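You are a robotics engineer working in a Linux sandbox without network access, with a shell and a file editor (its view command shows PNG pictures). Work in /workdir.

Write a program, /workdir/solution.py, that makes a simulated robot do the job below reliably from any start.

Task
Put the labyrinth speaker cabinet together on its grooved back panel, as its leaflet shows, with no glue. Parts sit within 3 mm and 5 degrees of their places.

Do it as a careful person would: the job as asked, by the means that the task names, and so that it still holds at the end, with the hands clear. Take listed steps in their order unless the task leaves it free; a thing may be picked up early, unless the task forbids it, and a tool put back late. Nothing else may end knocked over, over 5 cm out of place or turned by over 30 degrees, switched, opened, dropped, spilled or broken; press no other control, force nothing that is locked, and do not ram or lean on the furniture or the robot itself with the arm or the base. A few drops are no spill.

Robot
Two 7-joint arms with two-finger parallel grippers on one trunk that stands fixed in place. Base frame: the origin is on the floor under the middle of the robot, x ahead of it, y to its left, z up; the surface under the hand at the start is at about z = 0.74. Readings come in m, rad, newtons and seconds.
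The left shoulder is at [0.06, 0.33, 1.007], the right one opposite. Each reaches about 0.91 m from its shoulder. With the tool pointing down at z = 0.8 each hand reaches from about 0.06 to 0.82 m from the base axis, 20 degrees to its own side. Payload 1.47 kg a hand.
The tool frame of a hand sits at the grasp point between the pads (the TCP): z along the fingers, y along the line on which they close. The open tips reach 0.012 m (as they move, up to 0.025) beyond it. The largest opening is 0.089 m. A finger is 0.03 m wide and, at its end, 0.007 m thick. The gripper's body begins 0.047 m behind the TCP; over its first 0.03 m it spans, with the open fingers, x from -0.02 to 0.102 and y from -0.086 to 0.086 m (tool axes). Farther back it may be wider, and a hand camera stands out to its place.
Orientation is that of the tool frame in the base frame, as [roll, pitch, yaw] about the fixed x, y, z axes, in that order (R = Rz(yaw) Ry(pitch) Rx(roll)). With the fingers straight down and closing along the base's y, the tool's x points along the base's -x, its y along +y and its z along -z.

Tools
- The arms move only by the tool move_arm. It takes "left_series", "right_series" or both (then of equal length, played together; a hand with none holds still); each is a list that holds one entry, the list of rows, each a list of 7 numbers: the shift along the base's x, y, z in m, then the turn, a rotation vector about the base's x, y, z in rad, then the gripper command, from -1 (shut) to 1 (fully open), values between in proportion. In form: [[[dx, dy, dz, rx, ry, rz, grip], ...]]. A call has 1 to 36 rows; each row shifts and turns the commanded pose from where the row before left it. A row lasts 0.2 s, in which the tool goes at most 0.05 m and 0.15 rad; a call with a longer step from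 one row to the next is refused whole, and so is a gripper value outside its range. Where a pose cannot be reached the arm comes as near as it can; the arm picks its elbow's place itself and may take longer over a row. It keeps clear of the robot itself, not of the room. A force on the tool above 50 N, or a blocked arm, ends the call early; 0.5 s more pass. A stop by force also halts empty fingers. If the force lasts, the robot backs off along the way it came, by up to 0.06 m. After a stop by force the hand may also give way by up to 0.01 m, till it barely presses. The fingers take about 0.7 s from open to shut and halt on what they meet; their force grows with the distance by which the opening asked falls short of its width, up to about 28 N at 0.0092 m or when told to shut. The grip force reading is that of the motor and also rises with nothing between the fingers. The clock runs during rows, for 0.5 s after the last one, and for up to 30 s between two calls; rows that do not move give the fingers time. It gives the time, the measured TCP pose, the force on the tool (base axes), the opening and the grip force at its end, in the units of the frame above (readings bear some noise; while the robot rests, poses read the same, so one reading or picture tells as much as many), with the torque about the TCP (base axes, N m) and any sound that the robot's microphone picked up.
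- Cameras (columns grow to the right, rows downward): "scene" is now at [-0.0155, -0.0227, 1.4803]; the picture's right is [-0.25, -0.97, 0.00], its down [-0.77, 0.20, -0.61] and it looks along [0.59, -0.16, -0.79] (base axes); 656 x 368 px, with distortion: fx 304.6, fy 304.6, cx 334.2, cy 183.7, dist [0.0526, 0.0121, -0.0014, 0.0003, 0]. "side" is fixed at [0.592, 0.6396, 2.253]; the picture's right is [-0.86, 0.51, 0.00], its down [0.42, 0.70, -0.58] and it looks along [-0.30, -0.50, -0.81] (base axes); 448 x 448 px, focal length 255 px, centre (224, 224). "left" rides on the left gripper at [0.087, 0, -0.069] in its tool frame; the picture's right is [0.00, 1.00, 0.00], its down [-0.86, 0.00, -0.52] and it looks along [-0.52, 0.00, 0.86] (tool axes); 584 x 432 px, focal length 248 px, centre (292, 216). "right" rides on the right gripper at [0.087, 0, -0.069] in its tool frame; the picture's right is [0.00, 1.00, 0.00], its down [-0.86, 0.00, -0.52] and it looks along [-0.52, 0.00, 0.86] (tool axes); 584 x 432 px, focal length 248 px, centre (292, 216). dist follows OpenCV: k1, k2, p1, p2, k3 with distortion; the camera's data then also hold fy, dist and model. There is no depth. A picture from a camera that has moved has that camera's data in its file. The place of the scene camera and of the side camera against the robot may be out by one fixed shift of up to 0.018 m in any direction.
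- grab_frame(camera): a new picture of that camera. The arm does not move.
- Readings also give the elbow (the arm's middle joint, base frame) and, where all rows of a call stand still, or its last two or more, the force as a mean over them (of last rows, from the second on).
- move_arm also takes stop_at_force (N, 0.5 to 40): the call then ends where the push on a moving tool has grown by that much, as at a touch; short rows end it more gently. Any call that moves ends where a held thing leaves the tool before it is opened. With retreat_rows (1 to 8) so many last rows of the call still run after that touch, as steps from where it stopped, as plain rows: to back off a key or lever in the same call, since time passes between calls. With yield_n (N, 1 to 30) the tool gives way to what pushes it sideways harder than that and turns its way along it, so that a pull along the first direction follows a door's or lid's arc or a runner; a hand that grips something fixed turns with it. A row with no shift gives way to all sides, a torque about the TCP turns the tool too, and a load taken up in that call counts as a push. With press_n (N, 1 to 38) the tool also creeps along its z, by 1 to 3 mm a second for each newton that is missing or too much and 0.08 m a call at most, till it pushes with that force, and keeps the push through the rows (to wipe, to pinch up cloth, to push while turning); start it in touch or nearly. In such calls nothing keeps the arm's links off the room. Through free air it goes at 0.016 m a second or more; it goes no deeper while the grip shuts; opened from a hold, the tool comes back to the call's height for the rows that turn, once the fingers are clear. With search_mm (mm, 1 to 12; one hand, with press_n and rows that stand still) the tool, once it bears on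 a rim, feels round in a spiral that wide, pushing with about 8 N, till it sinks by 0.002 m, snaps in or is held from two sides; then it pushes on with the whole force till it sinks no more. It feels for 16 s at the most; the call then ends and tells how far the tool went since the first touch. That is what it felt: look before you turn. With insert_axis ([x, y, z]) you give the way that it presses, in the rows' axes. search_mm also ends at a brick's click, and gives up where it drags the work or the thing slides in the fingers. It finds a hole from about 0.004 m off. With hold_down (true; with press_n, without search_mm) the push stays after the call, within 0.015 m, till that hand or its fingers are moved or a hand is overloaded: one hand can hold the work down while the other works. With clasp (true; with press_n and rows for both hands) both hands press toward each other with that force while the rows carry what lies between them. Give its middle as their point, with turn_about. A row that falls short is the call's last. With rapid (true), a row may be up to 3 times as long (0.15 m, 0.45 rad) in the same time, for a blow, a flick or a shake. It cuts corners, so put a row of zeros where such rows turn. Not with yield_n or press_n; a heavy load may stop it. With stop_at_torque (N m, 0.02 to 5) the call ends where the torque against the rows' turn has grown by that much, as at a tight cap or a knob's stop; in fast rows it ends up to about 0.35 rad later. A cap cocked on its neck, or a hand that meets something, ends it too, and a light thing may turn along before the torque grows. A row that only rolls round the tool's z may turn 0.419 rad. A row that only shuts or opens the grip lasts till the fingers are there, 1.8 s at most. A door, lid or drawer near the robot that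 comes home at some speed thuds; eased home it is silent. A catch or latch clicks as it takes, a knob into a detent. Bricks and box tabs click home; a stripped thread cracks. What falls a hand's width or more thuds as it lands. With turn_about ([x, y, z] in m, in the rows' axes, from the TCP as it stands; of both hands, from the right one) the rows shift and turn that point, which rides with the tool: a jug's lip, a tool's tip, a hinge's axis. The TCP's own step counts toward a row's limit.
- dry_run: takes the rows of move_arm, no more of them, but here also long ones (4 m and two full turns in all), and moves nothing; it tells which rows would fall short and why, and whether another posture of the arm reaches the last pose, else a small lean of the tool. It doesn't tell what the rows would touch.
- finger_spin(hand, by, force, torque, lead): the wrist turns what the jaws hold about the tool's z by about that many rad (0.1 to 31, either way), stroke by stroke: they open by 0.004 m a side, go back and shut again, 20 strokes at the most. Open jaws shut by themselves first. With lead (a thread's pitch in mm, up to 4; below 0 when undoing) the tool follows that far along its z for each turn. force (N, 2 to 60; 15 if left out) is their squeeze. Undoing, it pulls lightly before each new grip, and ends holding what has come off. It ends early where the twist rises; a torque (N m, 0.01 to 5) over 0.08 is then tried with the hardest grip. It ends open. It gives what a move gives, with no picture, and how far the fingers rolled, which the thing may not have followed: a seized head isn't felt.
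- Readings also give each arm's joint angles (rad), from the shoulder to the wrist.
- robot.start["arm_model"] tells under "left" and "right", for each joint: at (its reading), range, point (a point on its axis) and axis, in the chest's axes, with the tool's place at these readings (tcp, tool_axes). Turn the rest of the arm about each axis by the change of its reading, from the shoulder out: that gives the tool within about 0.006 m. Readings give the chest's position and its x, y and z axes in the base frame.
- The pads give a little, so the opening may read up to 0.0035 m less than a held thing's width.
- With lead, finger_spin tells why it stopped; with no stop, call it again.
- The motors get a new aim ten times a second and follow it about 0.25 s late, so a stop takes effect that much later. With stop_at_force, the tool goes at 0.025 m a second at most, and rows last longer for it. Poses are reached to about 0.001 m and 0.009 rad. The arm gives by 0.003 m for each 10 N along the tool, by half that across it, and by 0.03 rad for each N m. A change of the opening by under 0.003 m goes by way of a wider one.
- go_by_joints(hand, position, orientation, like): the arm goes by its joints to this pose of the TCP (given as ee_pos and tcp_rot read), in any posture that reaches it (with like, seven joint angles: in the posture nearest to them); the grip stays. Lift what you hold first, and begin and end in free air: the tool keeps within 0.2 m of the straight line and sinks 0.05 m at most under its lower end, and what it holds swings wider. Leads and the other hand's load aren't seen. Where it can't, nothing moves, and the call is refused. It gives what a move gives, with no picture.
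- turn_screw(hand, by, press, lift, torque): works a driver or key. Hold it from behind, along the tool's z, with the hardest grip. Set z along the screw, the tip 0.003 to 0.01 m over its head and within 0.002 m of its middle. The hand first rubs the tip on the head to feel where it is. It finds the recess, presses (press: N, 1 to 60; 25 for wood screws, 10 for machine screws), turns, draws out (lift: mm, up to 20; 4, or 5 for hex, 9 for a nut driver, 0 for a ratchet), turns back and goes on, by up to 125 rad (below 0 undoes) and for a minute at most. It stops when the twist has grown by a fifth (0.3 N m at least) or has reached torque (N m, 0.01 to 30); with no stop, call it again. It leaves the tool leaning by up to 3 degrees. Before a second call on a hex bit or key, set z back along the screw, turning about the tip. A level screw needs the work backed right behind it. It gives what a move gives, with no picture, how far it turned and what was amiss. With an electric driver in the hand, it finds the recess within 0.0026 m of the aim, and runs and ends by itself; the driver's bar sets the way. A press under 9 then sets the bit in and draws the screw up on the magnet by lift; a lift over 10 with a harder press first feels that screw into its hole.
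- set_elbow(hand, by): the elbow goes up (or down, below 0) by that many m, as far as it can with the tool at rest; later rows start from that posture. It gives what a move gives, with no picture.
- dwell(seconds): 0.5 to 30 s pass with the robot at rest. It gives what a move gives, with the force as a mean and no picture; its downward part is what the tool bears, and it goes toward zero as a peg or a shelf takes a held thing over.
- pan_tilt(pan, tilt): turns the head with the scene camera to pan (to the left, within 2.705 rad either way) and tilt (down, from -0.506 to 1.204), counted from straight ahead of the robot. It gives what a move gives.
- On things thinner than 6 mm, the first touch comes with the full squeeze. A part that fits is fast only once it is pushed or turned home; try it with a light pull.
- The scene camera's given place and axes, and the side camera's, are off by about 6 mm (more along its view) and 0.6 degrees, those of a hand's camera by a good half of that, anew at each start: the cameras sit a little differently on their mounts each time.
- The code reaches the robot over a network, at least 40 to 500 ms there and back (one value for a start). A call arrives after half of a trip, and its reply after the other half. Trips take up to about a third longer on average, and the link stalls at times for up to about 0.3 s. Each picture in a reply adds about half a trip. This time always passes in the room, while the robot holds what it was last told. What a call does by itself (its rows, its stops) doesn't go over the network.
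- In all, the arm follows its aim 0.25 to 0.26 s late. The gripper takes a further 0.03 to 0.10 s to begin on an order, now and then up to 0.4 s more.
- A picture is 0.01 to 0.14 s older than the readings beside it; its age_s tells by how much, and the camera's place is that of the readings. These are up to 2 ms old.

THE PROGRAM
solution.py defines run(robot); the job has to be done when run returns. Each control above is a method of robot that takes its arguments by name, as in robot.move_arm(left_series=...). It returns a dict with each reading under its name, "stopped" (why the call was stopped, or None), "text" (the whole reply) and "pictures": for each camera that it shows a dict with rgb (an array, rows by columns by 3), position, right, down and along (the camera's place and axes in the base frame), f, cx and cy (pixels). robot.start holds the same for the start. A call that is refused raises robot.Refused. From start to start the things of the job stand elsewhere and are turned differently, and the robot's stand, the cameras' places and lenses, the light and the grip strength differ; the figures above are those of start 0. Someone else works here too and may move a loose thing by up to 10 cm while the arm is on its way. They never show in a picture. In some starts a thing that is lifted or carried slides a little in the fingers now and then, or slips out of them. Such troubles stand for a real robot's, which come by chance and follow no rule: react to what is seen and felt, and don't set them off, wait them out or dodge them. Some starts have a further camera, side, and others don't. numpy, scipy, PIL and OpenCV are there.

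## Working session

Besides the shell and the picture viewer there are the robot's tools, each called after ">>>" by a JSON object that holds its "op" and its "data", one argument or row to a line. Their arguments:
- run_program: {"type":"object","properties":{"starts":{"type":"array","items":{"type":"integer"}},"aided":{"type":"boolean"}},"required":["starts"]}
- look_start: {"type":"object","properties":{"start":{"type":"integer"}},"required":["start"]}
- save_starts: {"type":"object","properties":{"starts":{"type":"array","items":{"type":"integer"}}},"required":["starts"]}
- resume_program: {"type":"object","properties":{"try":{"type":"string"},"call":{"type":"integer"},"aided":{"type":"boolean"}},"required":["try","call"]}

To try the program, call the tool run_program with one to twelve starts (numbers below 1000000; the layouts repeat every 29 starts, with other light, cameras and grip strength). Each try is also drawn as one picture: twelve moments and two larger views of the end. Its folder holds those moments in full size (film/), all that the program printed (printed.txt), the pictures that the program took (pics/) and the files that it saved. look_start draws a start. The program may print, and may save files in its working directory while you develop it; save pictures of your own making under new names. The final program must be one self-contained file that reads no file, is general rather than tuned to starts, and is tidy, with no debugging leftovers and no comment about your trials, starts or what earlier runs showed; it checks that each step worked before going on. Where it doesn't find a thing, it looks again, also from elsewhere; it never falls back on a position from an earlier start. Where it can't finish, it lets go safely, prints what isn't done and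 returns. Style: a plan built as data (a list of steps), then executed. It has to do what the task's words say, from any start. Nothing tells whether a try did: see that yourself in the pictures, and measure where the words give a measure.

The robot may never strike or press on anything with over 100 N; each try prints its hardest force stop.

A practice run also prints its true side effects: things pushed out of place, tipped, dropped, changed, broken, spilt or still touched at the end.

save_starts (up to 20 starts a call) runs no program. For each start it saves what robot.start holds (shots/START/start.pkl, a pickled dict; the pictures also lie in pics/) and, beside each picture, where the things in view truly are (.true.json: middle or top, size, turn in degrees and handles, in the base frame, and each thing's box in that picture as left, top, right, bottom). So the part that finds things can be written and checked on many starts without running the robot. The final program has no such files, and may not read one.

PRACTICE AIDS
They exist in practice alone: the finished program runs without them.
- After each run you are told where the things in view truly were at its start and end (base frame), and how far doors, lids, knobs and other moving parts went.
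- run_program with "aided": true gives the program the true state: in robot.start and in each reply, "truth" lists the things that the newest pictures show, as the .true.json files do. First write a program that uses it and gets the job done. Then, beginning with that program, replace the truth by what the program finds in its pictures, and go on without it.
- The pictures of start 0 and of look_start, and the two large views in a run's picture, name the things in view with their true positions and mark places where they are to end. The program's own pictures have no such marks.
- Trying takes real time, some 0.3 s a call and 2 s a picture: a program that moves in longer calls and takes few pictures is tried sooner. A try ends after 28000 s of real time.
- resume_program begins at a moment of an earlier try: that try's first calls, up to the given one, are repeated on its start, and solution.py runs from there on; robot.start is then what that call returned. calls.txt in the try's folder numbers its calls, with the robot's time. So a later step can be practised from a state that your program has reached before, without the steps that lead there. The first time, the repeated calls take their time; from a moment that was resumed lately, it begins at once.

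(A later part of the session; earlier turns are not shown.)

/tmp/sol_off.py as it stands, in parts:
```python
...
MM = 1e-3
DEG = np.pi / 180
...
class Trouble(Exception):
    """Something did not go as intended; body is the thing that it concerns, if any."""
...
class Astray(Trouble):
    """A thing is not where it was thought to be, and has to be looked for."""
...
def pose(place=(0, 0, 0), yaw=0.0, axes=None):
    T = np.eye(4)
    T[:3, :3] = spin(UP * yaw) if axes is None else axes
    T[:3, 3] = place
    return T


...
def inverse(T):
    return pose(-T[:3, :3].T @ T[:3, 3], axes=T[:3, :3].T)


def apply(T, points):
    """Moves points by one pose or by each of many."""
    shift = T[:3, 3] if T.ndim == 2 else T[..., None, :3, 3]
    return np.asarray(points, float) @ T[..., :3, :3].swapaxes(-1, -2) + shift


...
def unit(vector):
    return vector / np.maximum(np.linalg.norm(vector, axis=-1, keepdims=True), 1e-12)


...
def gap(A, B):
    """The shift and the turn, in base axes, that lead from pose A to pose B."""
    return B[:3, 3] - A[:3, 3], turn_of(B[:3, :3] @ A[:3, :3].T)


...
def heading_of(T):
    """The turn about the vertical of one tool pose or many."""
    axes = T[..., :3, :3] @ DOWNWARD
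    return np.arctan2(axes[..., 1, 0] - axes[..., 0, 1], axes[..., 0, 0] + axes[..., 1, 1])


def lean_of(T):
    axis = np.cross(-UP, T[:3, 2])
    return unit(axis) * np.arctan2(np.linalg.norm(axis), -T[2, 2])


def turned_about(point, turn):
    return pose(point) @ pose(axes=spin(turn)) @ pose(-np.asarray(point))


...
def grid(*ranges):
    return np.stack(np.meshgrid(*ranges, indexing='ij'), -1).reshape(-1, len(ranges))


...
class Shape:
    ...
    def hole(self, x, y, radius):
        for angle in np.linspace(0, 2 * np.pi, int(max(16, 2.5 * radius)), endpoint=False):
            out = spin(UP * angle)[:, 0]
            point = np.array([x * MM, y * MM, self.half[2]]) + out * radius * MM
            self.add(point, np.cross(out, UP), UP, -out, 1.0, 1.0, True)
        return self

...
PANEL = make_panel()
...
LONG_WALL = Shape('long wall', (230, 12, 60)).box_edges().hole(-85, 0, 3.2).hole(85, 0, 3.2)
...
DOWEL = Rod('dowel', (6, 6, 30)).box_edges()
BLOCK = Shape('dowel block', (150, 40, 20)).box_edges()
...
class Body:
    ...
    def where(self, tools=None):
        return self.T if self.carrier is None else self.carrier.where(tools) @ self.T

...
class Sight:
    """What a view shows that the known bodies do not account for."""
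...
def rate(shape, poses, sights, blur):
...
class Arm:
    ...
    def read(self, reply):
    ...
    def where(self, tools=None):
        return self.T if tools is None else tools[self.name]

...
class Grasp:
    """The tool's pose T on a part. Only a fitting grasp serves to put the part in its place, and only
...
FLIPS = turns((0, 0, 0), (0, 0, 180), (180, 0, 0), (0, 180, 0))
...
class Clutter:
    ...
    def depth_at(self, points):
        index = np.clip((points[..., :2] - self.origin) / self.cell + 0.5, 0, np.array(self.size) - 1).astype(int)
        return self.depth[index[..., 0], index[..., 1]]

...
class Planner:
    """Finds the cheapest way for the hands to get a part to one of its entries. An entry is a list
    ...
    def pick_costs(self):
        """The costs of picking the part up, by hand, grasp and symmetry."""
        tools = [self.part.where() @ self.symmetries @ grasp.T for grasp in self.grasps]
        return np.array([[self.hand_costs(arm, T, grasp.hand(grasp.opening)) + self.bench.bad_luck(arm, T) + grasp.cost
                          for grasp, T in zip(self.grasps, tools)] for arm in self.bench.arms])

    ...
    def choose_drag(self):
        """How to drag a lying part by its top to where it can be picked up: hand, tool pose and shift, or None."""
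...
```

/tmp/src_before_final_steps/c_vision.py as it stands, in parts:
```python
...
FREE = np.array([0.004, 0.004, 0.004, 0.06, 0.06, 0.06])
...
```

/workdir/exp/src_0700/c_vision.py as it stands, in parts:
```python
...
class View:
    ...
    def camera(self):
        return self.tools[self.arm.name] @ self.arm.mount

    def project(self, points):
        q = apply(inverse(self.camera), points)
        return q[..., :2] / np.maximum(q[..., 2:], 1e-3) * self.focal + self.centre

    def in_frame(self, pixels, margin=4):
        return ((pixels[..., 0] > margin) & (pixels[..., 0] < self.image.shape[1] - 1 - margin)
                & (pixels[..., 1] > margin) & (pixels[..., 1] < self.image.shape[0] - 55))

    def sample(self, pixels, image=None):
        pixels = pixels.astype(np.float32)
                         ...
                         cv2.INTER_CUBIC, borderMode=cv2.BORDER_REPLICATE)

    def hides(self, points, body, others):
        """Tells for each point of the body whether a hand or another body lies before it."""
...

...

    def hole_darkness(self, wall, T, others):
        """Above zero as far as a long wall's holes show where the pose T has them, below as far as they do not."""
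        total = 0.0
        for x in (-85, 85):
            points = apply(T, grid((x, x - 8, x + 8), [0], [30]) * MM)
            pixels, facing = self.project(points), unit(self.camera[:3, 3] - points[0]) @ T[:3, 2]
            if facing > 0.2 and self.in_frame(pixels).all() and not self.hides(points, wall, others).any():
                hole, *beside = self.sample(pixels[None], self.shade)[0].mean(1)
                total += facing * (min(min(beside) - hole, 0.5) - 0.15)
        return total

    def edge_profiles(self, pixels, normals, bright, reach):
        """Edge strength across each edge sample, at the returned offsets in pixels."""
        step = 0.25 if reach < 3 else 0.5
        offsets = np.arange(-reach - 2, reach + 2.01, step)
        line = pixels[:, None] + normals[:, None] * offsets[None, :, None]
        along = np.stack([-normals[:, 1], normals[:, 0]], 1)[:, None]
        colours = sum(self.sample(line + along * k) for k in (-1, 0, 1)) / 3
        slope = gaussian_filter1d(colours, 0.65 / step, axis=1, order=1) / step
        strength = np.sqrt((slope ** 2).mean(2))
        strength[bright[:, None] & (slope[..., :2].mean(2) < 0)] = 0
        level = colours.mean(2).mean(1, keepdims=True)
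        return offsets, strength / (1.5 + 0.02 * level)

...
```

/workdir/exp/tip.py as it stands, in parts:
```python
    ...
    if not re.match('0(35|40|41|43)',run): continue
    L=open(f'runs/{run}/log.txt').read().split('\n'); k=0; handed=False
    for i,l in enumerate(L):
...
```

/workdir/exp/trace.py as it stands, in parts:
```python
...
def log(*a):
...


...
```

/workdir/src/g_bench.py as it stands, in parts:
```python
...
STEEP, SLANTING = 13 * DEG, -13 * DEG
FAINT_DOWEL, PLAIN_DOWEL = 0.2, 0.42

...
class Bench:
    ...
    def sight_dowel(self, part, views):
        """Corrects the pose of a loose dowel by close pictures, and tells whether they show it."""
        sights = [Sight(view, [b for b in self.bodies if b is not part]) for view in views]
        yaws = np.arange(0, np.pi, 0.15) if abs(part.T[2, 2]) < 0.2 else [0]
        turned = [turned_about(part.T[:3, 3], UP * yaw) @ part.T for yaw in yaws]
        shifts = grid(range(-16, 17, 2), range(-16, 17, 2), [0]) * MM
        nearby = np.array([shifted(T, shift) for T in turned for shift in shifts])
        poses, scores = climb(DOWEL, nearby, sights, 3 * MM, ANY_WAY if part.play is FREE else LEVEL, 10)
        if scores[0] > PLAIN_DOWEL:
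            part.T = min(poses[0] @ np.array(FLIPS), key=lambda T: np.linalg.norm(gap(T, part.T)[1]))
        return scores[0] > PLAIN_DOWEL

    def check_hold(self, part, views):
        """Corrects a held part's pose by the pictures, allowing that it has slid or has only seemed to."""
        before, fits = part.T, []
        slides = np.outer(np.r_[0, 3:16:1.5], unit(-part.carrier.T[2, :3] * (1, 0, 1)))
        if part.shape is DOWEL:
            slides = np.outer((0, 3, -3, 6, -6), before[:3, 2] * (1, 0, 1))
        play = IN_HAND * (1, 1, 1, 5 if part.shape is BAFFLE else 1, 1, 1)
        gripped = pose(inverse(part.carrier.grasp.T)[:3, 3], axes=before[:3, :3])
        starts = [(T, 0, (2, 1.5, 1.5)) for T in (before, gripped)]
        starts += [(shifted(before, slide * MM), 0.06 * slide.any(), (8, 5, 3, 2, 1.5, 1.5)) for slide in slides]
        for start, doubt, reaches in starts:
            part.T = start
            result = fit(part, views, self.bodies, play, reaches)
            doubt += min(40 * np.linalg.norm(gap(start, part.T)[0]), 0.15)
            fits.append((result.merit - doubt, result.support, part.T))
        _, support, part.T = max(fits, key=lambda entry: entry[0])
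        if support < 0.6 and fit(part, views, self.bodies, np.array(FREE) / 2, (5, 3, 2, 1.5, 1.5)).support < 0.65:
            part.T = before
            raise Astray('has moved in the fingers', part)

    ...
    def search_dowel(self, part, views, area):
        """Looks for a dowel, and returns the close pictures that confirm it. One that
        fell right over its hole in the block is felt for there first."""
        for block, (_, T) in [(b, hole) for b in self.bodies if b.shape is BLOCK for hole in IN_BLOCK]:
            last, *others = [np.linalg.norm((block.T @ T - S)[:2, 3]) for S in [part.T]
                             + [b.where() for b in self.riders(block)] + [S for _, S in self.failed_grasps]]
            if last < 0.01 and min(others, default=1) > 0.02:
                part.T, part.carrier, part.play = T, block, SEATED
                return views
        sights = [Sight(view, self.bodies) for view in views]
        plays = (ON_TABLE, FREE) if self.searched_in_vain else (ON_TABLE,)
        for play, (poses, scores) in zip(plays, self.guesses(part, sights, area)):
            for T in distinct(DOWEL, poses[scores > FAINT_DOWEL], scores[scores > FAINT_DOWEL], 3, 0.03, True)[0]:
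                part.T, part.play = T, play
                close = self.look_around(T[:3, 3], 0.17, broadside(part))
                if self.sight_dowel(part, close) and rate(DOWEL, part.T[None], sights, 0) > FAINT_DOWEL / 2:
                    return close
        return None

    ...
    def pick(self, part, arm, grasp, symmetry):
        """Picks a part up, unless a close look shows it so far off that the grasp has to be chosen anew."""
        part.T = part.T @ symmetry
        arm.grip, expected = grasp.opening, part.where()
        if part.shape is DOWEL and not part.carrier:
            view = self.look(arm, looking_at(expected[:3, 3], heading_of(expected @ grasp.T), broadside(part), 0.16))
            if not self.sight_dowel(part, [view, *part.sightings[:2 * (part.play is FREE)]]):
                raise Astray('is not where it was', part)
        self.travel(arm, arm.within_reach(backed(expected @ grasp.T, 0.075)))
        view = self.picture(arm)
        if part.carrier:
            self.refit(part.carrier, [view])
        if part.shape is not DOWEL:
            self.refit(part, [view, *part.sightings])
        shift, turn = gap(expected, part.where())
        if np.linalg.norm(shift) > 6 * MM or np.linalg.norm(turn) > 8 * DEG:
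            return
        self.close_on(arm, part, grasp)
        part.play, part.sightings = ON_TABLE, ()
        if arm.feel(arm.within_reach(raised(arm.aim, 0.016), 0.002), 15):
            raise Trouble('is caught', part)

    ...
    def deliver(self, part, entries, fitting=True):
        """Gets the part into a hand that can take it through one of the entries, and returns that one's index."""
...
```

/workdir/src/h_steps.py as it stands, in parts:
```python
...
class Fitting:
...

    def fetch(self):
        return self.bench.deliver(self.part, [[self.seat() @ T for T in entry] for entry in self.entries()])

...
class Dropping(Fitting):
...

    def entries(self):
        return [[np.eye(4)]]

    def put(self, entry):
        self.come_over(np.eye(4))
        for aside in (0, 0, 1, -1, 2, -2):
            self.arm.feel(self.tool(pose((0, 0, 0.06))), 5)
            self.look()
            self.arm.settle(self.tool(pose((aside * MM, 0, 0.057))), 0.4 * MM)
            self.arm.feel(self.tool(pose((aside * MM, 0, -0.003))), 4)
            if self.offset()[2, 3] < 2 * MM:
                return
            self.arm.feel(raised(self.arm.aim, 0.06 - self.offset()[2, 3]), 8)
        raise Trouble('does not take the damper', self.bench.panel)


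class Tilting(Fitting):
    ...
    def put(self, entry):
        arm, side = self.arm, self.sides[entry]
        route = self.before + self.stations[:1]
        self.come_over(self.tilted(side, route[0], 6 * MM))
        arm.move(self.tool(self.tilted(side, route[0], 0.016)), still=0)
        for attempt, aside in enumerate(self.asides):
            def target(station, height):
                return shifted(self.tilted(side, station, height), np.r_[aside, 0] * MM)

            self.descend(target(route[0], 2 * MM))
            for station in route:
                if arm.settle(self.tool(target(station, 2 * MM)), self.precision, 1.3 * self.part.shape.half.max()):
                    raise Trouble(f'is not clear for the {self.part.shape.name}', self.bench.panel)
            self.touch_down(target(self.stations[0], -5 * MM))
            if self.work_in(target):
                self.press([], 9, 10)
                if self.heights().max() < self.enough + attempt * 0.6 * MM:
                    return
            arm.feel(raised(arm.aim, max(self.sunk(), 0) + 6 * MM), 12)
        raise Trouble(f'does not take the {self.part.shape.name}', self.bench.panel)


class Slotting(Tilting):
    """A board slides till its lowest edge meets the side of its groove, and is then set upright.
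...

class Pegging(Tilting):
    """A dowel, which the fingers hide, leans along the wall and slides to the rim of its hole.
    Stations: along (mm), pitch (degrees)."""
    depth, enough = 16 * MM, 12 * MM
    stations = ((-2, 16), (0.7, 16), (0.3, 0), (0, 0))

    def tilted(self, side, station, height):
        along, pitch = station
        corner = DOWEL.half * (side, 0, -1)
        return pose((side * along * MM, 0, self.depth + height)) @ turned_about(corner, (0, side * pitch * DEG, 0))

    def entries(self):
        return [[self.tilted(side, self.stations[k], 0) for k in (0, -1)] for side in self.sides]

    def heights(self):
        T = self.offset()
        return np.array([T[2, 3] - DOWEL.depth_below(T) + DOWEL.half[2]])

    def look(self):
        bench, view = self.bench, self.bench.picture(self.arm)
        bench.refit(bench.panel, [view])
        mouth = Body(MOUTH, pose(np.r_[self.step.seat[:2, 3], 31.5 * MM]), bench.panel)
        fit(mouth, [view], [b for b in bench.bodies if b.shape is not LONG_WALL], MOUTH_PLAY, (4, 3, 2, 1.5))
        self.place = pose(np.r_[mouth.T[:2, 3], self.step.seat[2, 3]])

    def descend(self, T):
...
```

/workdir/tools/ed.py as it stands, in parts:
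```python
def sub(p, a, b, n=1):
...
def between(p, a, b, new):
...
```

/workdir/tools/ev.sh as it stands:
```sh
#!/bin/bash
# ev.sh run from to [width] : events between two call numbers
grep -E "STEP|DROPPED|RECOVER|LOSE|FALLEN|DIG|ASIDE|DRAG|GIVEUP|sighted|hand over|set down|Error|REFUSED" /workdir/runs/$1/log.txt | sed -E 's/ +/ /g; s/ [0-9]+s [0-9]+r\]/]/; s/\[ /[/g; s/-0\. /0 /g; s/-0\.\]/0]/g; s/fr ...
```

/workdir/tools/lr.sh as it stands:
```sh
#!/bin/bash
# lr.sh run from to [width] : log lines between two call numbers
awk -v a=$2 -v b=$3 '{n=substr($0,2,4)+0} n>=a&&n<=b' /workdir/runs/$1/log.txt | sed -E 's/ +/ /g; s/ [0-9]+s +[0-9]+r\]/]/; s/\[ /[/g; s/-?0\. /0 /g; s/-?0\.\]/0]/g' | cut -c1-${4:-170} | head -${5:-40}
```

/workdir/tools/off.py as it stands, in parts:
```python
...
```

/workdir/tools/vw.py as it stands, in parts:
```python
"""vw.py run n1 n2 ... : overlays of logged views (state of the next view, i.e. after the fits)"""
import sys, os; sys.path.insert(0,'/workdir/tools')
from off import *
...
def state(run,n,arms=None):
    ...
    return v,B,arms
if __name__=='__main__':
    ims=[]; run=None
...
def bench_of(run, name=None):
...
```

View /workdir/view/m0.png

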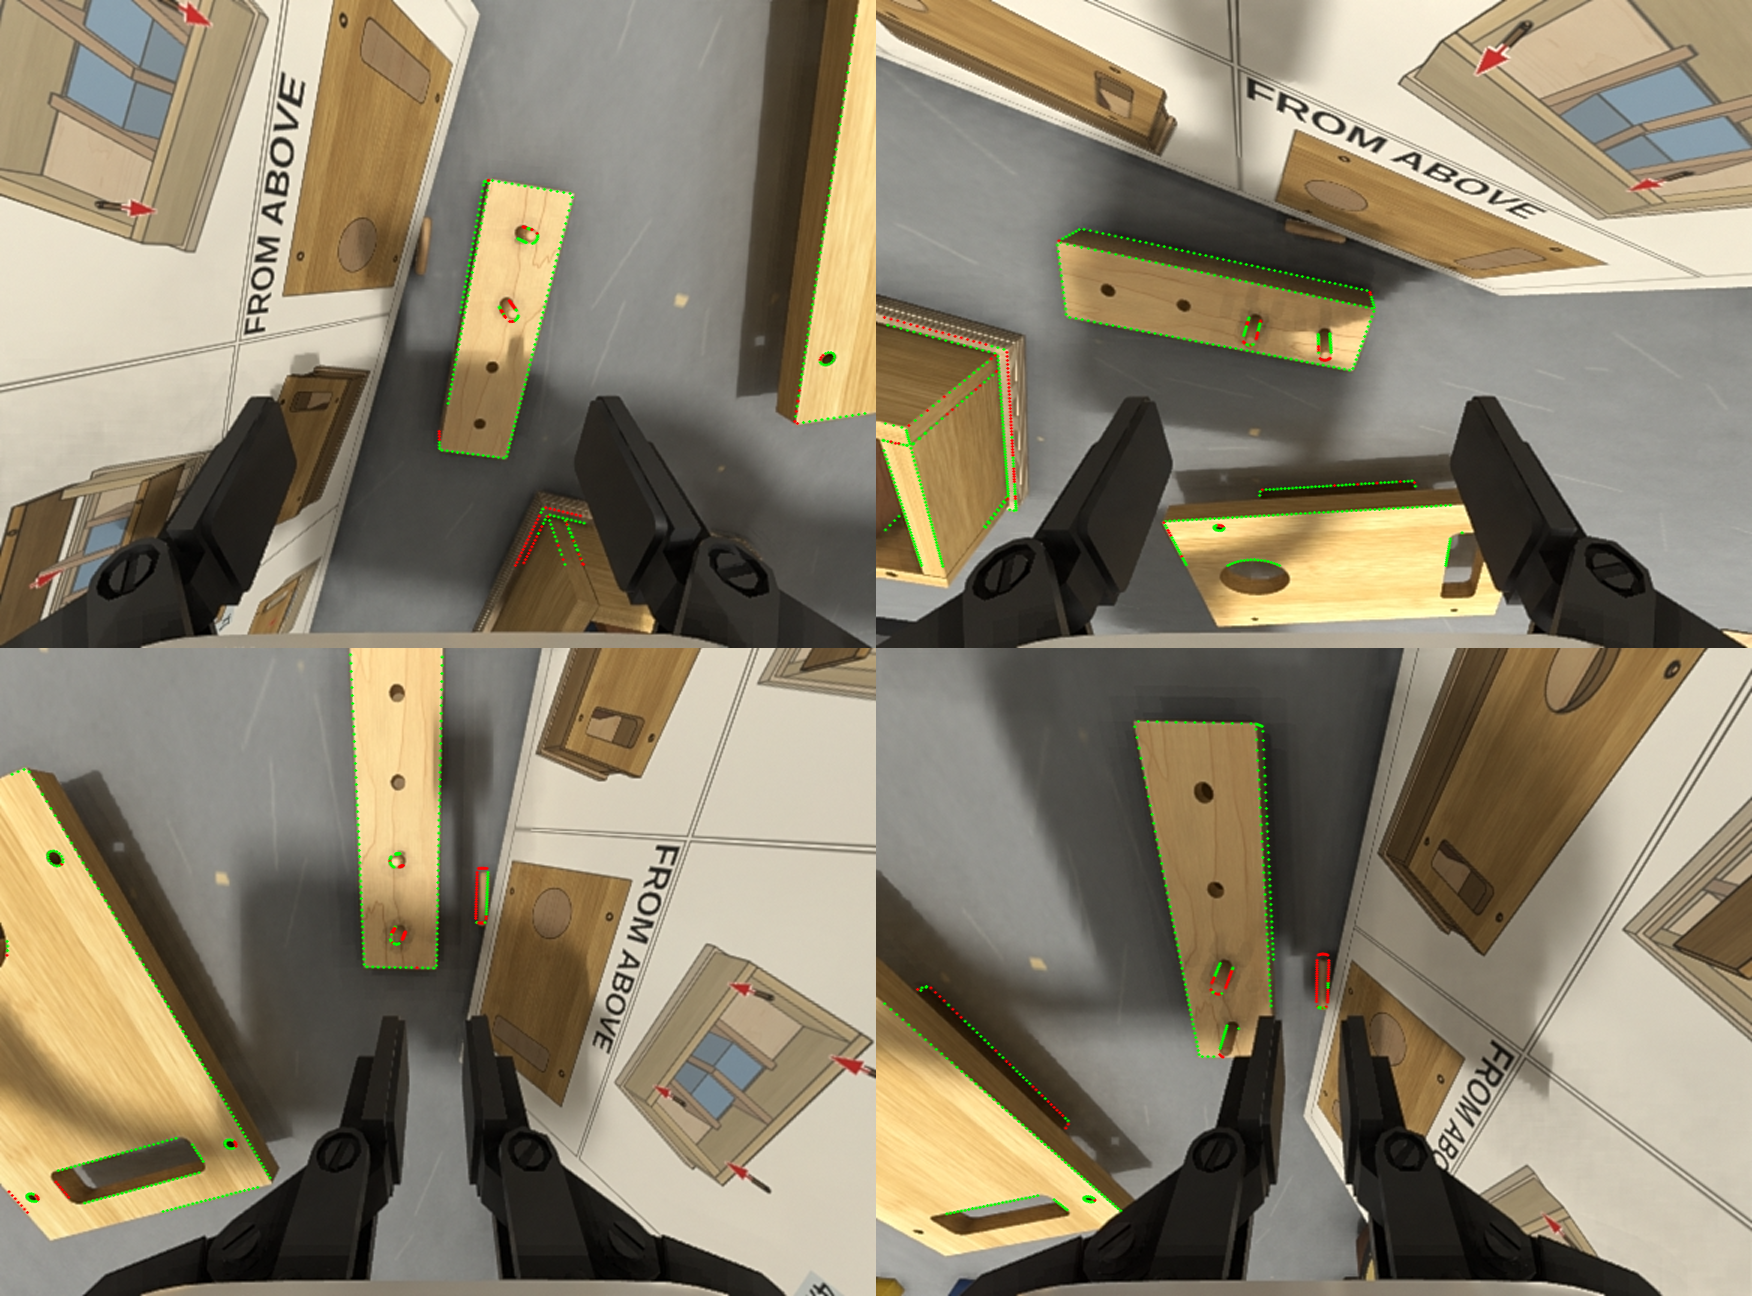

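```bash
cd /workdir && python - <<'E'
import sys; sys.path.insert(0,'tools')
from ed import *
# pegging
between('src/h_steps.py','class Pegging','    def entries','''class Pegging(Tilting):
    """A dowel leans along the wall, and weaves from side to side as it slides to the rim of its hole.
    Each miss leaves its tip trailing a little more. Stations: along, across (mm), pitch (degrees)."""
    depth, enough = 16 * MM, 12 * MM
    asides = ((0, 0), (1, 0), (2.5, 0))
    stations = ((-2, 0, 16), (-0.5, 1.2, 16), (0, -1.2, 16), (0.7, 1.2, 16), (0.7, -1.2, 16), (0.7, 0, 16),
                (0.3, 0, 0), (0, 0, 0))

    def tilted(self, side, station, height):
        along, across, pitch = station
        corner = DOWEL.half * (side, 0, -1)
        return (pose((side * along * MM, across * MM, self.depth + height))
                @ turned_about(corner, (0, side * pitch * DEG, 0)))

    def refusal(self):
        return Astray('has turned in the fingers', self.part)

''')
sub('src/h_steps.py','np.r_[aside, 0] * MM)','np.r_[aside, 0] * (side, 1, 1) * MM)')
sub('src/h_steps.py','''        raise Trouble(f'does not take the {self.part.shape.name}', self.bench.panel)


class Slotting''','''        raise self.refusal()


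class Slotting''')
sub('src/h_steps.py',"        raise Trouble('does not take the damper', self.bench.panel)","        raise self.refusal()")
sub('src/h_steps.py','''    def fetch(self):
        return self.bench.deliver(''','''    def refusal(self):
        return Trouble(f'does not take the {self.part.shape.name}', self.bench.panel)

    def fetch(self):
        return self.bench.deliver(''')
# holes of the long wall
between('src/c_vision.py','    def hole_darkness','    def edge_profiles','''    def hole_darkness(self, wall, T, others):
        """Above zero as far as a long wall's holes show near where the pose T has them, below as far as they do not."""
        total = 0.0
        for x in (-85, 85):
            points = apply(T, grid(np.arange(x - 20, x + 21, 2), [0], [30]) * MM)
            pixels, facing = self.project(points), unit(self.camera[:3, 3] - points[10]) @ T[:3, 2]
            shows = self.in_frame(pixels) & ~self.hides(points, wall, others)
            if facing > 0.2 and shows[6:15].all():
                shade = self.sample(pixels[None], self.shade)[0].mean(1)
                dips = (np.minimum(shade[:-8], shade[8:]) - shade[4:-4])[shows[:-8] & shows[8:]]
                total += facing * (min(dips.max(), 0.5) - 0.2)
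        return total

''')
sub('src/g_bench.py','''            slides = np.outer((0, 3, -3, 6, -6), before[:3, 2] * (1, 0, 1))
''','''            slides = np.outer((0, 3, -3, 6, -6), before[:3, 2] * (1, 0, 1))
        if part.shape is LONG_WALL:
            slides = np.vstack([slides, np.outer((3, -3, 7, -7, 11, -11), before[:3, 0])])
''')
# faint dowels
sub('src/g_bench.py','FAINT_DOWEL, PLAIN_DOWEL = 0.2, 0.42','FAINT_DOWEL, LIKELY_DOWEL, PLAIN_DOWEL = 0.2, 0.42, 0.72')
sub('src/g_bench.py','and tells whether they show it."""\n        sights = [Sight(view, [b','and tells how plainly they show it."""\n        sights = [Sight(view, [b')
sub('src/g_bench.py','''        if scores[0] > PLAIN_DOWEL:
''','''        if scores[0] > LIKELY_DOWEL:
''')
sub('src/g_bench.py','        return scores[0] > PLAIN_DOWEL\n','        return scores[0]\n')
sub('src/g_bench.py','''                if self.sight_dowel(part, close) and rate(DOWEL, part.T[None], sights, 0) > FAINT_DOWEL / 2:
''','''                tried = any(np.linalg.norm(gap(S, T)[0]) < 0.035 for _, S in self.failed_grasps)
                least = LIKELY_DOWEL if self.searched_in_vain and not tried else PLAIN_DOWEL
                if self.sight_dowel(part, close) > least and rate(DOWEL, part.T[None], sights, 0) > FAINT_DOWEL / 2:
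''')
sub('src/g_bench.py','''            if not self.sight_dowel(part, [view, *part.sightings[:2 * (part.play is FREE)]]):''','''            if self.sight_dowel(part, [view, *part.sightings[:2 * (part.play is FREE)]]) < LIKELY_DOWEL:''')
E
./build.sh; cat > exp/hd2.py <<'E'
import sys,re; sys.path.insert(0,'/workdir/tools')
from vw import *
for run in sorted(os.listdir('runs')):
    if not re.match('0(35|40|41|43|45)',run): continue
    out=[]
    for m in re.finditer(r'hold long wall v\[(\d+)\] moved \[([^]]*)\]',open(f'runs/{run}/log.txt').read()):
        v,B,arms=state(run,int(m.group(1))); d=[b for b in B if isinstance(b.carrier,Arm)][0]
        b=Bench.__new__(Bench); b.bodies=B; T=d.T; d.carrier.grasp=Grasp(inverse(T),0,0,0,0,0)
        try: b.check_hold(d,[v])
        except Astray: out.append('ASTRAY')
        new=gap(T,d.T)[0]*1e3; old=np.array(m.group(2).split(),float)
        out.append('%s:%.2f/%.2f'%(m.group(1),*[v.hole_darkness(d,d.where(v.tools)@f,B) for f in FLIPS[::2]])+(f'{old}->{new.round(1)}' if np.abs(new-old).max()>.6 else ''))
    print(run[4:],*[o.replace('/0.00','') for o in out[:10] if not o.endswith(':0.00/0.00')])
E
python exp/hd2.py
```

```text
2279 solution.py
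start54 55:0.30 56:0.30
start55 54:0.29 55:0.29
start56 61:0.29 62:0.29 72:0.15[0.5 0.1 0.1]->[ 2.4  0.1 -0. ] 73:0.15
start57 54:0.17 55:0.17
start58 57:0.29 58:0.29
start70 56:0.29 58:0.30 59:0.30
start75 55:0.30 56:0.30 60:0.15 61:0.15
start79
start220 63:0.30 64:0.30 68:0.14 69:0.14
start224 55:0.30 56:0.30 60:0.28 61:0.28
start228 56:0.30 57:0.30
start230 60:0.29 61:0.29
start204 82:0.30 92:0.30 93:0.30 97:0.30 99:0.29[-0.5  0.   1. ]->[ 0.2 -0.   3. ] 100:0.29 161:0.00[ 0.2 -0.1 -0.6]->[10.4 -0.2 -0. ] 343:0.27
start210 86:0.30 87:0.30
start214 65:0.30 66:0.30 212:0.30 232:0.30 233:0.30
start222 77:0.00[1.  0.1 0. ]->[ 2.8  0.1 -0. ] 95:0.00[-0. -0.  0.]->[-7. -0. -0.] 96:0.00[-0. -0.  0.]->[-7.  -0.  -0.1] 392:-0.20 496:-0.10 504:0.27 505:0.27
start303 55:0.30 56:0.30
start303 17:0.30[ 0.  -0.1 -0. ]->[-9.8 -0.1 -0. ] 25:-0.20 33:0.30[ 0.3 -0.2 -0. ]->[-4.5 -0.2 -0. ] 41:-0.14[0.2 0.  0.5]->[-0.1 -0.1  3. ] 49:0.30[-0.6 -0.   0.7]->[-4.2 -0.   0. ] 57:-0.20 65:0.30[0. 0. 0.]->[-11.2   0.    0. ] 73:-0.20 81:0.30[ 0.3 -0.   1.3]->[-0.1 -0.   0. ]
```

```bash
cd /workdir && python tools/vw.py 041_start222 95 041_start204 161; n=$(grep "hold long wall v\[95\]" runs/041_start222/log.txt | cut -c2-5); tools/lr.sh 041_start222 $n $((n+30)) 150 60 | grep -E "hold|press|SEAT|RECOV"
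```

```text
[520] hold long wall v[95] moved [0 0 0] [0 -0.4 0.1] sup 0.77
[524] hold long wall v[96] moved [0 0 0] [0 -0.5 0 ] sup 0.75
[536] move_arm left {'press_n': 4} [-0.6 0.3 0.1] [0 0.6 0.1] F [-0.8 3. 4.1] op 11.8 [] 
[537] move_arm left {'press_n': 9} [-0.6 0.5 0.2] [0 0.5 0.2] F [-2.4 5. 8.8] op 11.8 [] 
[544] SEATED [0.2 0.1 0 ] [-0.1 0 0 ]
```

View /workdir/view/m0.png

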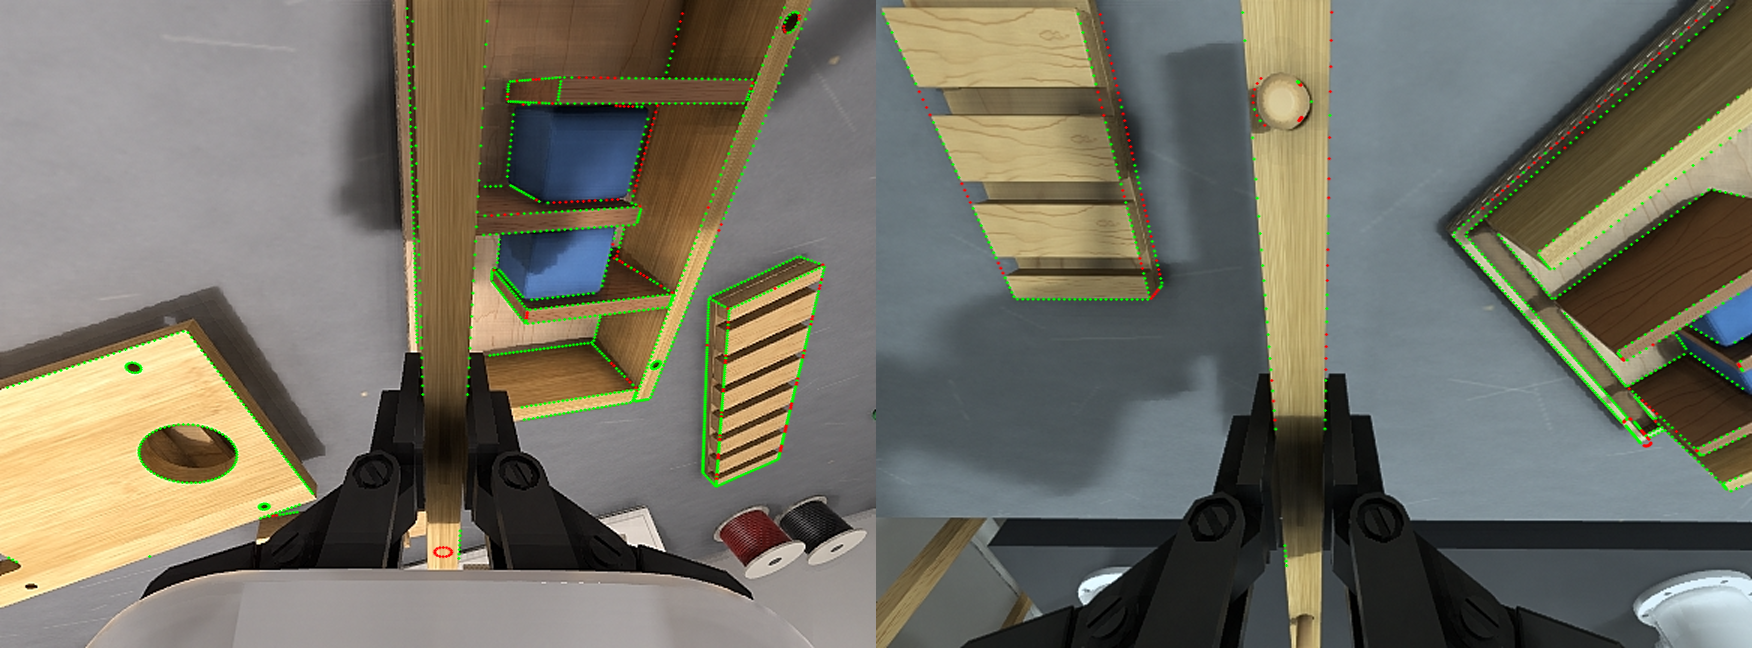

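```bash
cd /workdir && python - <<'E'
import sys; sys.path.insert(0,'tools')
from ed import *
sub('src/g_bench.py','''        if part.shape is LONG_WALL:
            slides =''','''        if part.shape is LONG_WALL and any(v.hole_darkness(part, part.where(v.tools), self.bodies) > 0 for v in views):
            slides =''')
E
./build.sh; cat > exp/dg.py <<'E'
import sys; sys.path.insert(0,'/workdir/tools')
from vw import *
def load(run,n):
    b=bench_of(run); v,B,arms=state(run,n,b.arms); b.bodies=B; b.panel=next(x for x in B if x.shape is PANEL); b.hemmed_in=[]
    return b
def fm(T): return f"{(T[:3,3]*1e3).round()} head {heading_of(T)/DEG:.0f} lean {(lean_of(T)/DEG).round()}"
def report(b,d):
    t=time.time(); p=Planner(b,d,[[d.where()]]); c=p.pick_costs(); o=np.argsort(c.ravel())[:3]
    for i in o:
        a,g,k=np.unravel_index(i,c.shape); print('  pick',b.arms[a].name,round(c[a,g,k],1),'own',round(p.grasps[g].cost,1),fm(d.where()@p.symmetries[k]@p.grasps[g].T))
    r=p.choose_drag(); print('  drag',r and (r[0].name,fm(r[1]),(r[2]*1e3).round()),f'{time.time()-t:.0f}s')
if __name__=='__main__':
    for run,n,xy in (('041_start210',109,(777,-263)),('041_start204',int(sys.argv[1]),(795,-223))):
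        b=load(run,n); d=min((x for x in b.bodies if x.shape is DOWEL),key=lambda x:np.linalg.norm(x.where()[:2,3]*1e3-xy))
        print(run,d.where()[:3,3]*1e3,d.where()[:3,2],'depth',b.clutter.depth_at(d.where()[:3,3]),'block',next(x for x in b.bodies if x.shape is BLOCK).T[:2,[0,3]].ravel()); report(b,d)
E
tools/ev.sh 041_start204 2700 2800 170 | head -8
```

```text
2279 solution.py
[2701] DROPPED dowel [761.6 -230.6 857.2] [-0.1 0. -37.4] in panel [-95.5 295.9 109.7]
[2701] Astray the dowel has left the fingers
[2710] FALLEN dowel v[623, 624, 625] -> [54. 0. 14.] [0. 0. 0.] 0s ('flat', -0.28) TRUE [794. -224. 743.] yaw -28.0 tilt 90
[2710] STEP fourth dowel
[2721] Trouble the dowel does not come between the fingers
[2721] LOSE dowel [762.1 -230.1 764. ] [0. 0. -37.5]
[2741] sighted [630, 631, 632] True [795.6 -222.1 743. ] [64. -90. 0.] [9.2] TRUE [794. -224. 743.] yaw -28.0 tilt 90
[2741] FALLEN dowel v[627, 628, 629] -> [795.6 -222.1 743. ] [64. -90. 0.] 11s ('flat', 0.9) TRUE [794. -224. 743.] yaw -28.0 tilt 90
```

```bash
cd /workdir && ls runs/041_start204/v/*.pkl | tail -1; tools/ev.sh 041_start204 2741 2900 170 | head -8; python exp/dg.py 633; python tools/vw.py 041_start204 630 631
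```

```text
runs/041_start204/v/650.pkl
[2741] sighted [630, 631, 632] True [795.6 -222.1 743. ] [64. -90. 0.] [9.2] TRUE [794. -224. 743.] yaw -28.0 tilt 90
[2741] FALLEN dowel v[627, 628, 629] -> [795.6 -222.1 743. ] [64. -90. 0.] 11s ('flat', 0.9) TRUE [794. -224. 743.] yaw -28.0 tilt 90
[2741] STEP fourth dowel
[2741] Blocked the dowel is hemmed in
[2741] Astray the dowel lies where the fingers cannot get at it
[2759] sighted [636, 637, 638] True [795.6 -222.8 743. ] [63.4 -90. 0. ] [9.2] TRUE [794. -224. 743.] yaw -28.0 tilt 90
[2759] FALLEN dowel v[633, 634, 635] -> [795.6 -222.8 743. ] [63.4 -90. 0. ] 11s ('flat', 0.92) TRUE [794. -224. 743.] yaw -28.0 tilt 90
[2759] Blocked the dowel is hemmed in
041_start210 [ 775.47 -261.64  743.  ] [-0.14  0.99 -0.  ] depth -0.00955 block [-0.12  0.73  0.99 -0.23]
  pick right 20.0 own 0.3 [ 773. -243.  765.] head 98 lean [-0. -0.  0.]
  pick right 20.0 own 0.3 [ 773. -243.  765.] head -82 lean [-0. -0.  0.]
  pick right 22.8 own 3.0 [ 775. -262.  765.] head -82 lean [-0. -0.  0.]
  drag ('right', '[ 774. -262.  771.] head 90 lean [  2. -20.   0.]', array([-3., 25.,  0.])) 3s
041_start204 [ 472.37 -208.62  807.9 ] [-0.  0.  1.] depth -0.33425033 block [ 0.13  0.76  0.99 -0.28]
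  pick right 1.1 own 0.0 [ 472. -209.  835.] head -43 lean [-0. -0.  0.]
  pick right 1.1 own 0.0 [ 472. -209.  835.] head 137 lean [-0. -0.  0.]
  pick right 1.1 own 0.0 [ 472. -209.  835.] head -43 lean [-0. -0.  0.]
  drag ('right', '[ 472. -209.  844.] head 90 lean [ 0. -0.  0.]', array([  4., -50.,   0.])) 3s
```

View /workdir/view/m0.png

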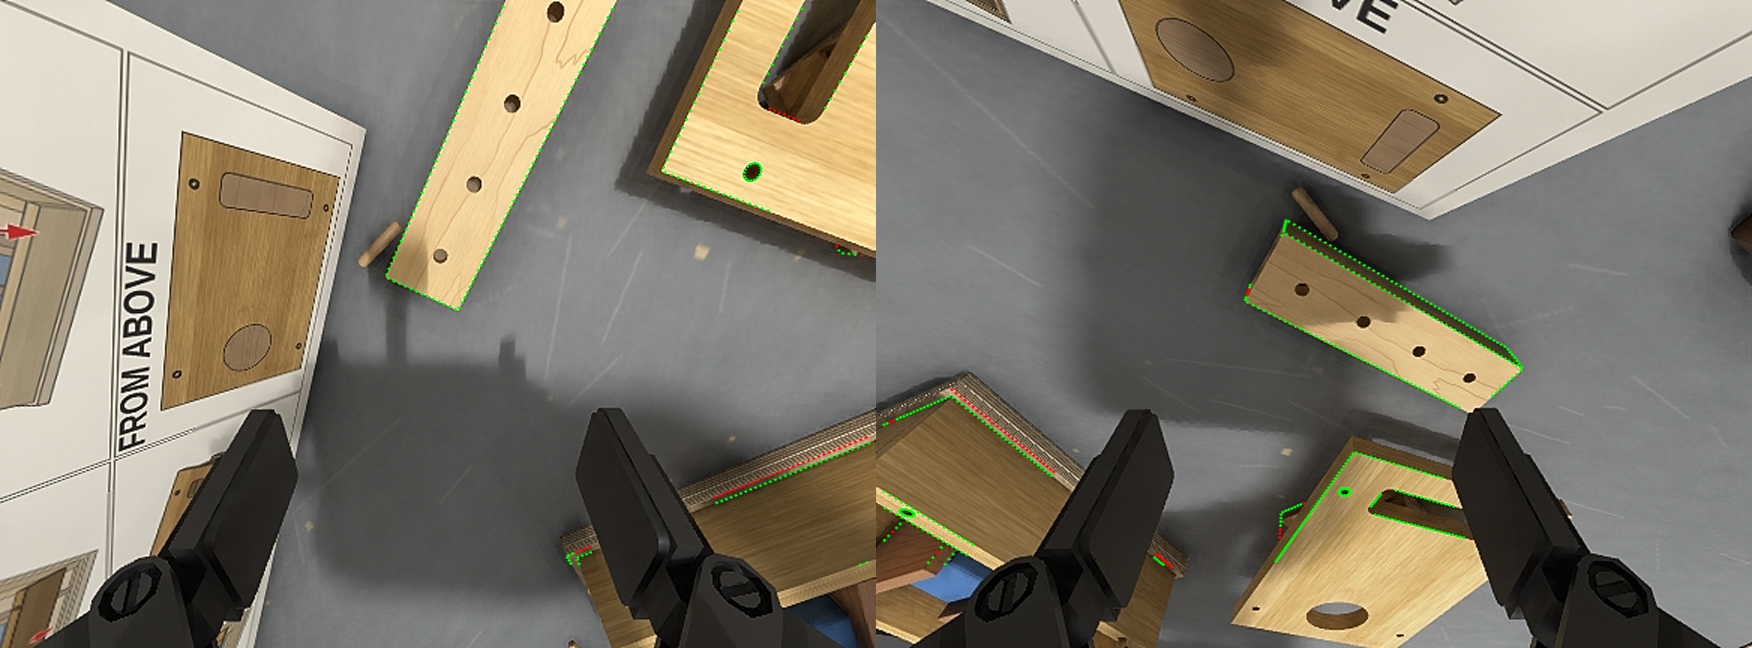

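```bash
cd /workdir && for f in $(grep -l "DRAG dowel" runs/*/log.txt); do echo $f; grep -E "DRAG dowel|FALLEN dowel" $f | grep -A1 "DRAG dowel" | sed -E 's/ +/ /g; s/ [0-9]+s [0-9]+r\]/]/; s/from \[[^]]*\] \[[^]]*\] //' | cut -c1-170 | head -6; done; echo; grep -h "DROPPED dowel" -A400 runs/0[34]*/log.txt | grep -E "DROPPED dowel|FALLEN dowel" | grep -A1 DROPPED | grep -oE "DROPPED dowel \[[^]]*\]|TRUE \[[^]]*\]" | sed -E 's/ +/ /g; s/DROPPED dowel/\nD/; s/\.[0-9]*//g' | tr -d '\n' | sed 's/D \[/ | /g; s/\]TRUE \[/ > /g; s/\]//g'
```

```text
runs/030_start46/log.txt
[ 846] DRAG dowel right [672.1 -55.3 785. ] [180. 0. 90.] [-3. 24.8 0. ]
[ 871] FALLEN dowel v[167, 168, 169] -> [680.7 -41.9 758. ] [ 6.3 -90. 0. ] 10s ('flat', 0.58) TRUE [681. -42. 758.] yaw -84.0 tilt 90
runs/030_start49/log.txt
[1633] DRAG dowel right [ 738.8 -351.3 788.7] [165. -13.4 46.8] [ -4.7 -24.6 0. ]
[1685] FALLEN dowel v[375, 376, 377] -> [ 734.7 -345.2 774.6] [ 3.6 -29.3 52.2] 51s ('free', 0.07) TRUE [ 724. -365. 764.] yaw -75.0 tilt 0
runs/031_start50/log.txt
[3270] DRAG dowel left [752.5 189.4 787.5] [-160. 1.2 -104.8] [ 2.4 -24.9 0. ]
[3295] FALLEN dowel v[782, 783, 784] -> [768.7 238.5 755. ] [ 0. 0. -13.1] 14s ('flat', 0.39) TRUE [553. -90. 743.] yaw -19.0 tilt 90
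runs/031_start51/log.txt
[ 729] DRAG dowel left [ 346.4 -168.3 785. ] [180. 0. -45.] [-16.3 -19. 0. ]
[ 759] FALLEN dowel v[120, 121, 122] -> [ 337.1 -172.4 758. ] [171.2 -90. 0. ] 10s ('flat', 0.3) TRUE [ 339. -173. 758.] yaw -99.0 tilt 90
[ 759] DRAG dowel left [ 337.1 -172.4 785. ] [-180. 0. -165.] [-11.2 -4.3 0. ]
[ 790] FALLEN dowel v[126, 127, 128] -> [ 337.9 -174.4 758. ] [ -8.6 -90. 0. ] 12s ('flat', 0.63) TRUE [ 337. -175. 758.] yaw -99.0 tilt 90
runs/031_start52/log.txt
[ 678] DRAG dowel right [ 557.6 -220.7 785. ] [180. 0. -60.] [22.4 11.1 0. ]
[ 702] FALLEN dowel v[122, 123, 124] -> [ 561.3 -222. 743. ] [ 96.2 -90. 0. ] 11s ('flat', 0.82) TRUE [ 561. -220. 743.] yaw -171.0 tilt 90
[ 702] DRAG dowel right [ 567.1 -220.8 773.3] [-162.8 -10.4 -46.6] [ 45.7 -20.2 0. ]
[ 727] FALLEN dowel v[128, 129, 130] -> [ 560.7 -223.2 743. ] [ 94.2 -90. 0. ] 10s ('flat', 0.87) TRUE [ 560. -221. 743.] yaw 11.0 tilt 90
runs/041_start204/log.txt
[2155] DRAG dowel left [487.6 9.9 838.7] [180. 0. -45.] [-27.9 41.5 0. ]
[2183] FALLEN dowel v[513, 514, 515] -> None 14s None TRUE [487. 10. 808.] yaw -15.0 tilt 0
runs/041_start222/log.txt
[1571] DRAG dowel left [475.4 -96.3 785. ] [180. 0. -90.] [12. -0.3 0. ]
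[1599] FALLEN dowel v[333, 334, 335] -> [473.9 -85.7 758. ] [121.4 -90. 0. ] 9s ('flat', 0.82) TRUE [474. -86. 758.] yaw 31.0 tilt 90
[1599] DRAG dowel left [478.6 -93.4 785. ] [180. 0. -0.] [-0.3 12. 0. ]
[1628] FALLEN dowel v[339, 340, 341] -> [474. -78.3 758. ] [121.3 -90. 0. ] 9s ('flat', 0.79) TRUE [474. -78. 758.] yaw 31.0 tilt 90

 |  664 -222 845 >  654 -228 763 |  671 -248 780 >  670 -248 764 | 681 -84 839 > 682 -54 758 |  664 -230 845 >  668 -189 743 |  779 -231 780 >  780 -230 764 |  734 -261 857 >  764 -270 743 |  813 -295 857 >  814 -294 764 |  628 -204 858 >  642 -216 755 |  701 -197 837 >  693 -203 763 | 437 47 841 > 406 91 743 |  505 -164 838 >  376 -114 808 |  649 -304 859 >  658 -336 755 | 544 -29 844 > 586 -98 743 | 572 -38 858 > 583 -57 755 |  632 -240 857  >  635 -244 743 | 412 -67 836 > 411 -60 812 |  351 -279 838 >  445 -318 743 |  508 -231 826 |  313 -146 859 >  339 -167 758 |  544 -201 846 >  561 -215 750 |  659 -314 858 >  687 -307 743 |  657 -239 858 >  657 -236 755 |  647 -210 858 >  663 -217 743 |  473 -206 826 >  480 -200 812 |  761 -230 857 >  794 -224 743 |  723 -213 857 >  733 -284 764 | 654 29 857 > 635 16 758 |  457 -142 843 >  753 -207 764 | 598 -44 840 >  454 -140 808 | 522 70 826 |  549 -134 857 >  573 -123 743 |  485 -153 858  >  513 -142 743 |  502 -125 858 > 471 -87 758
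```

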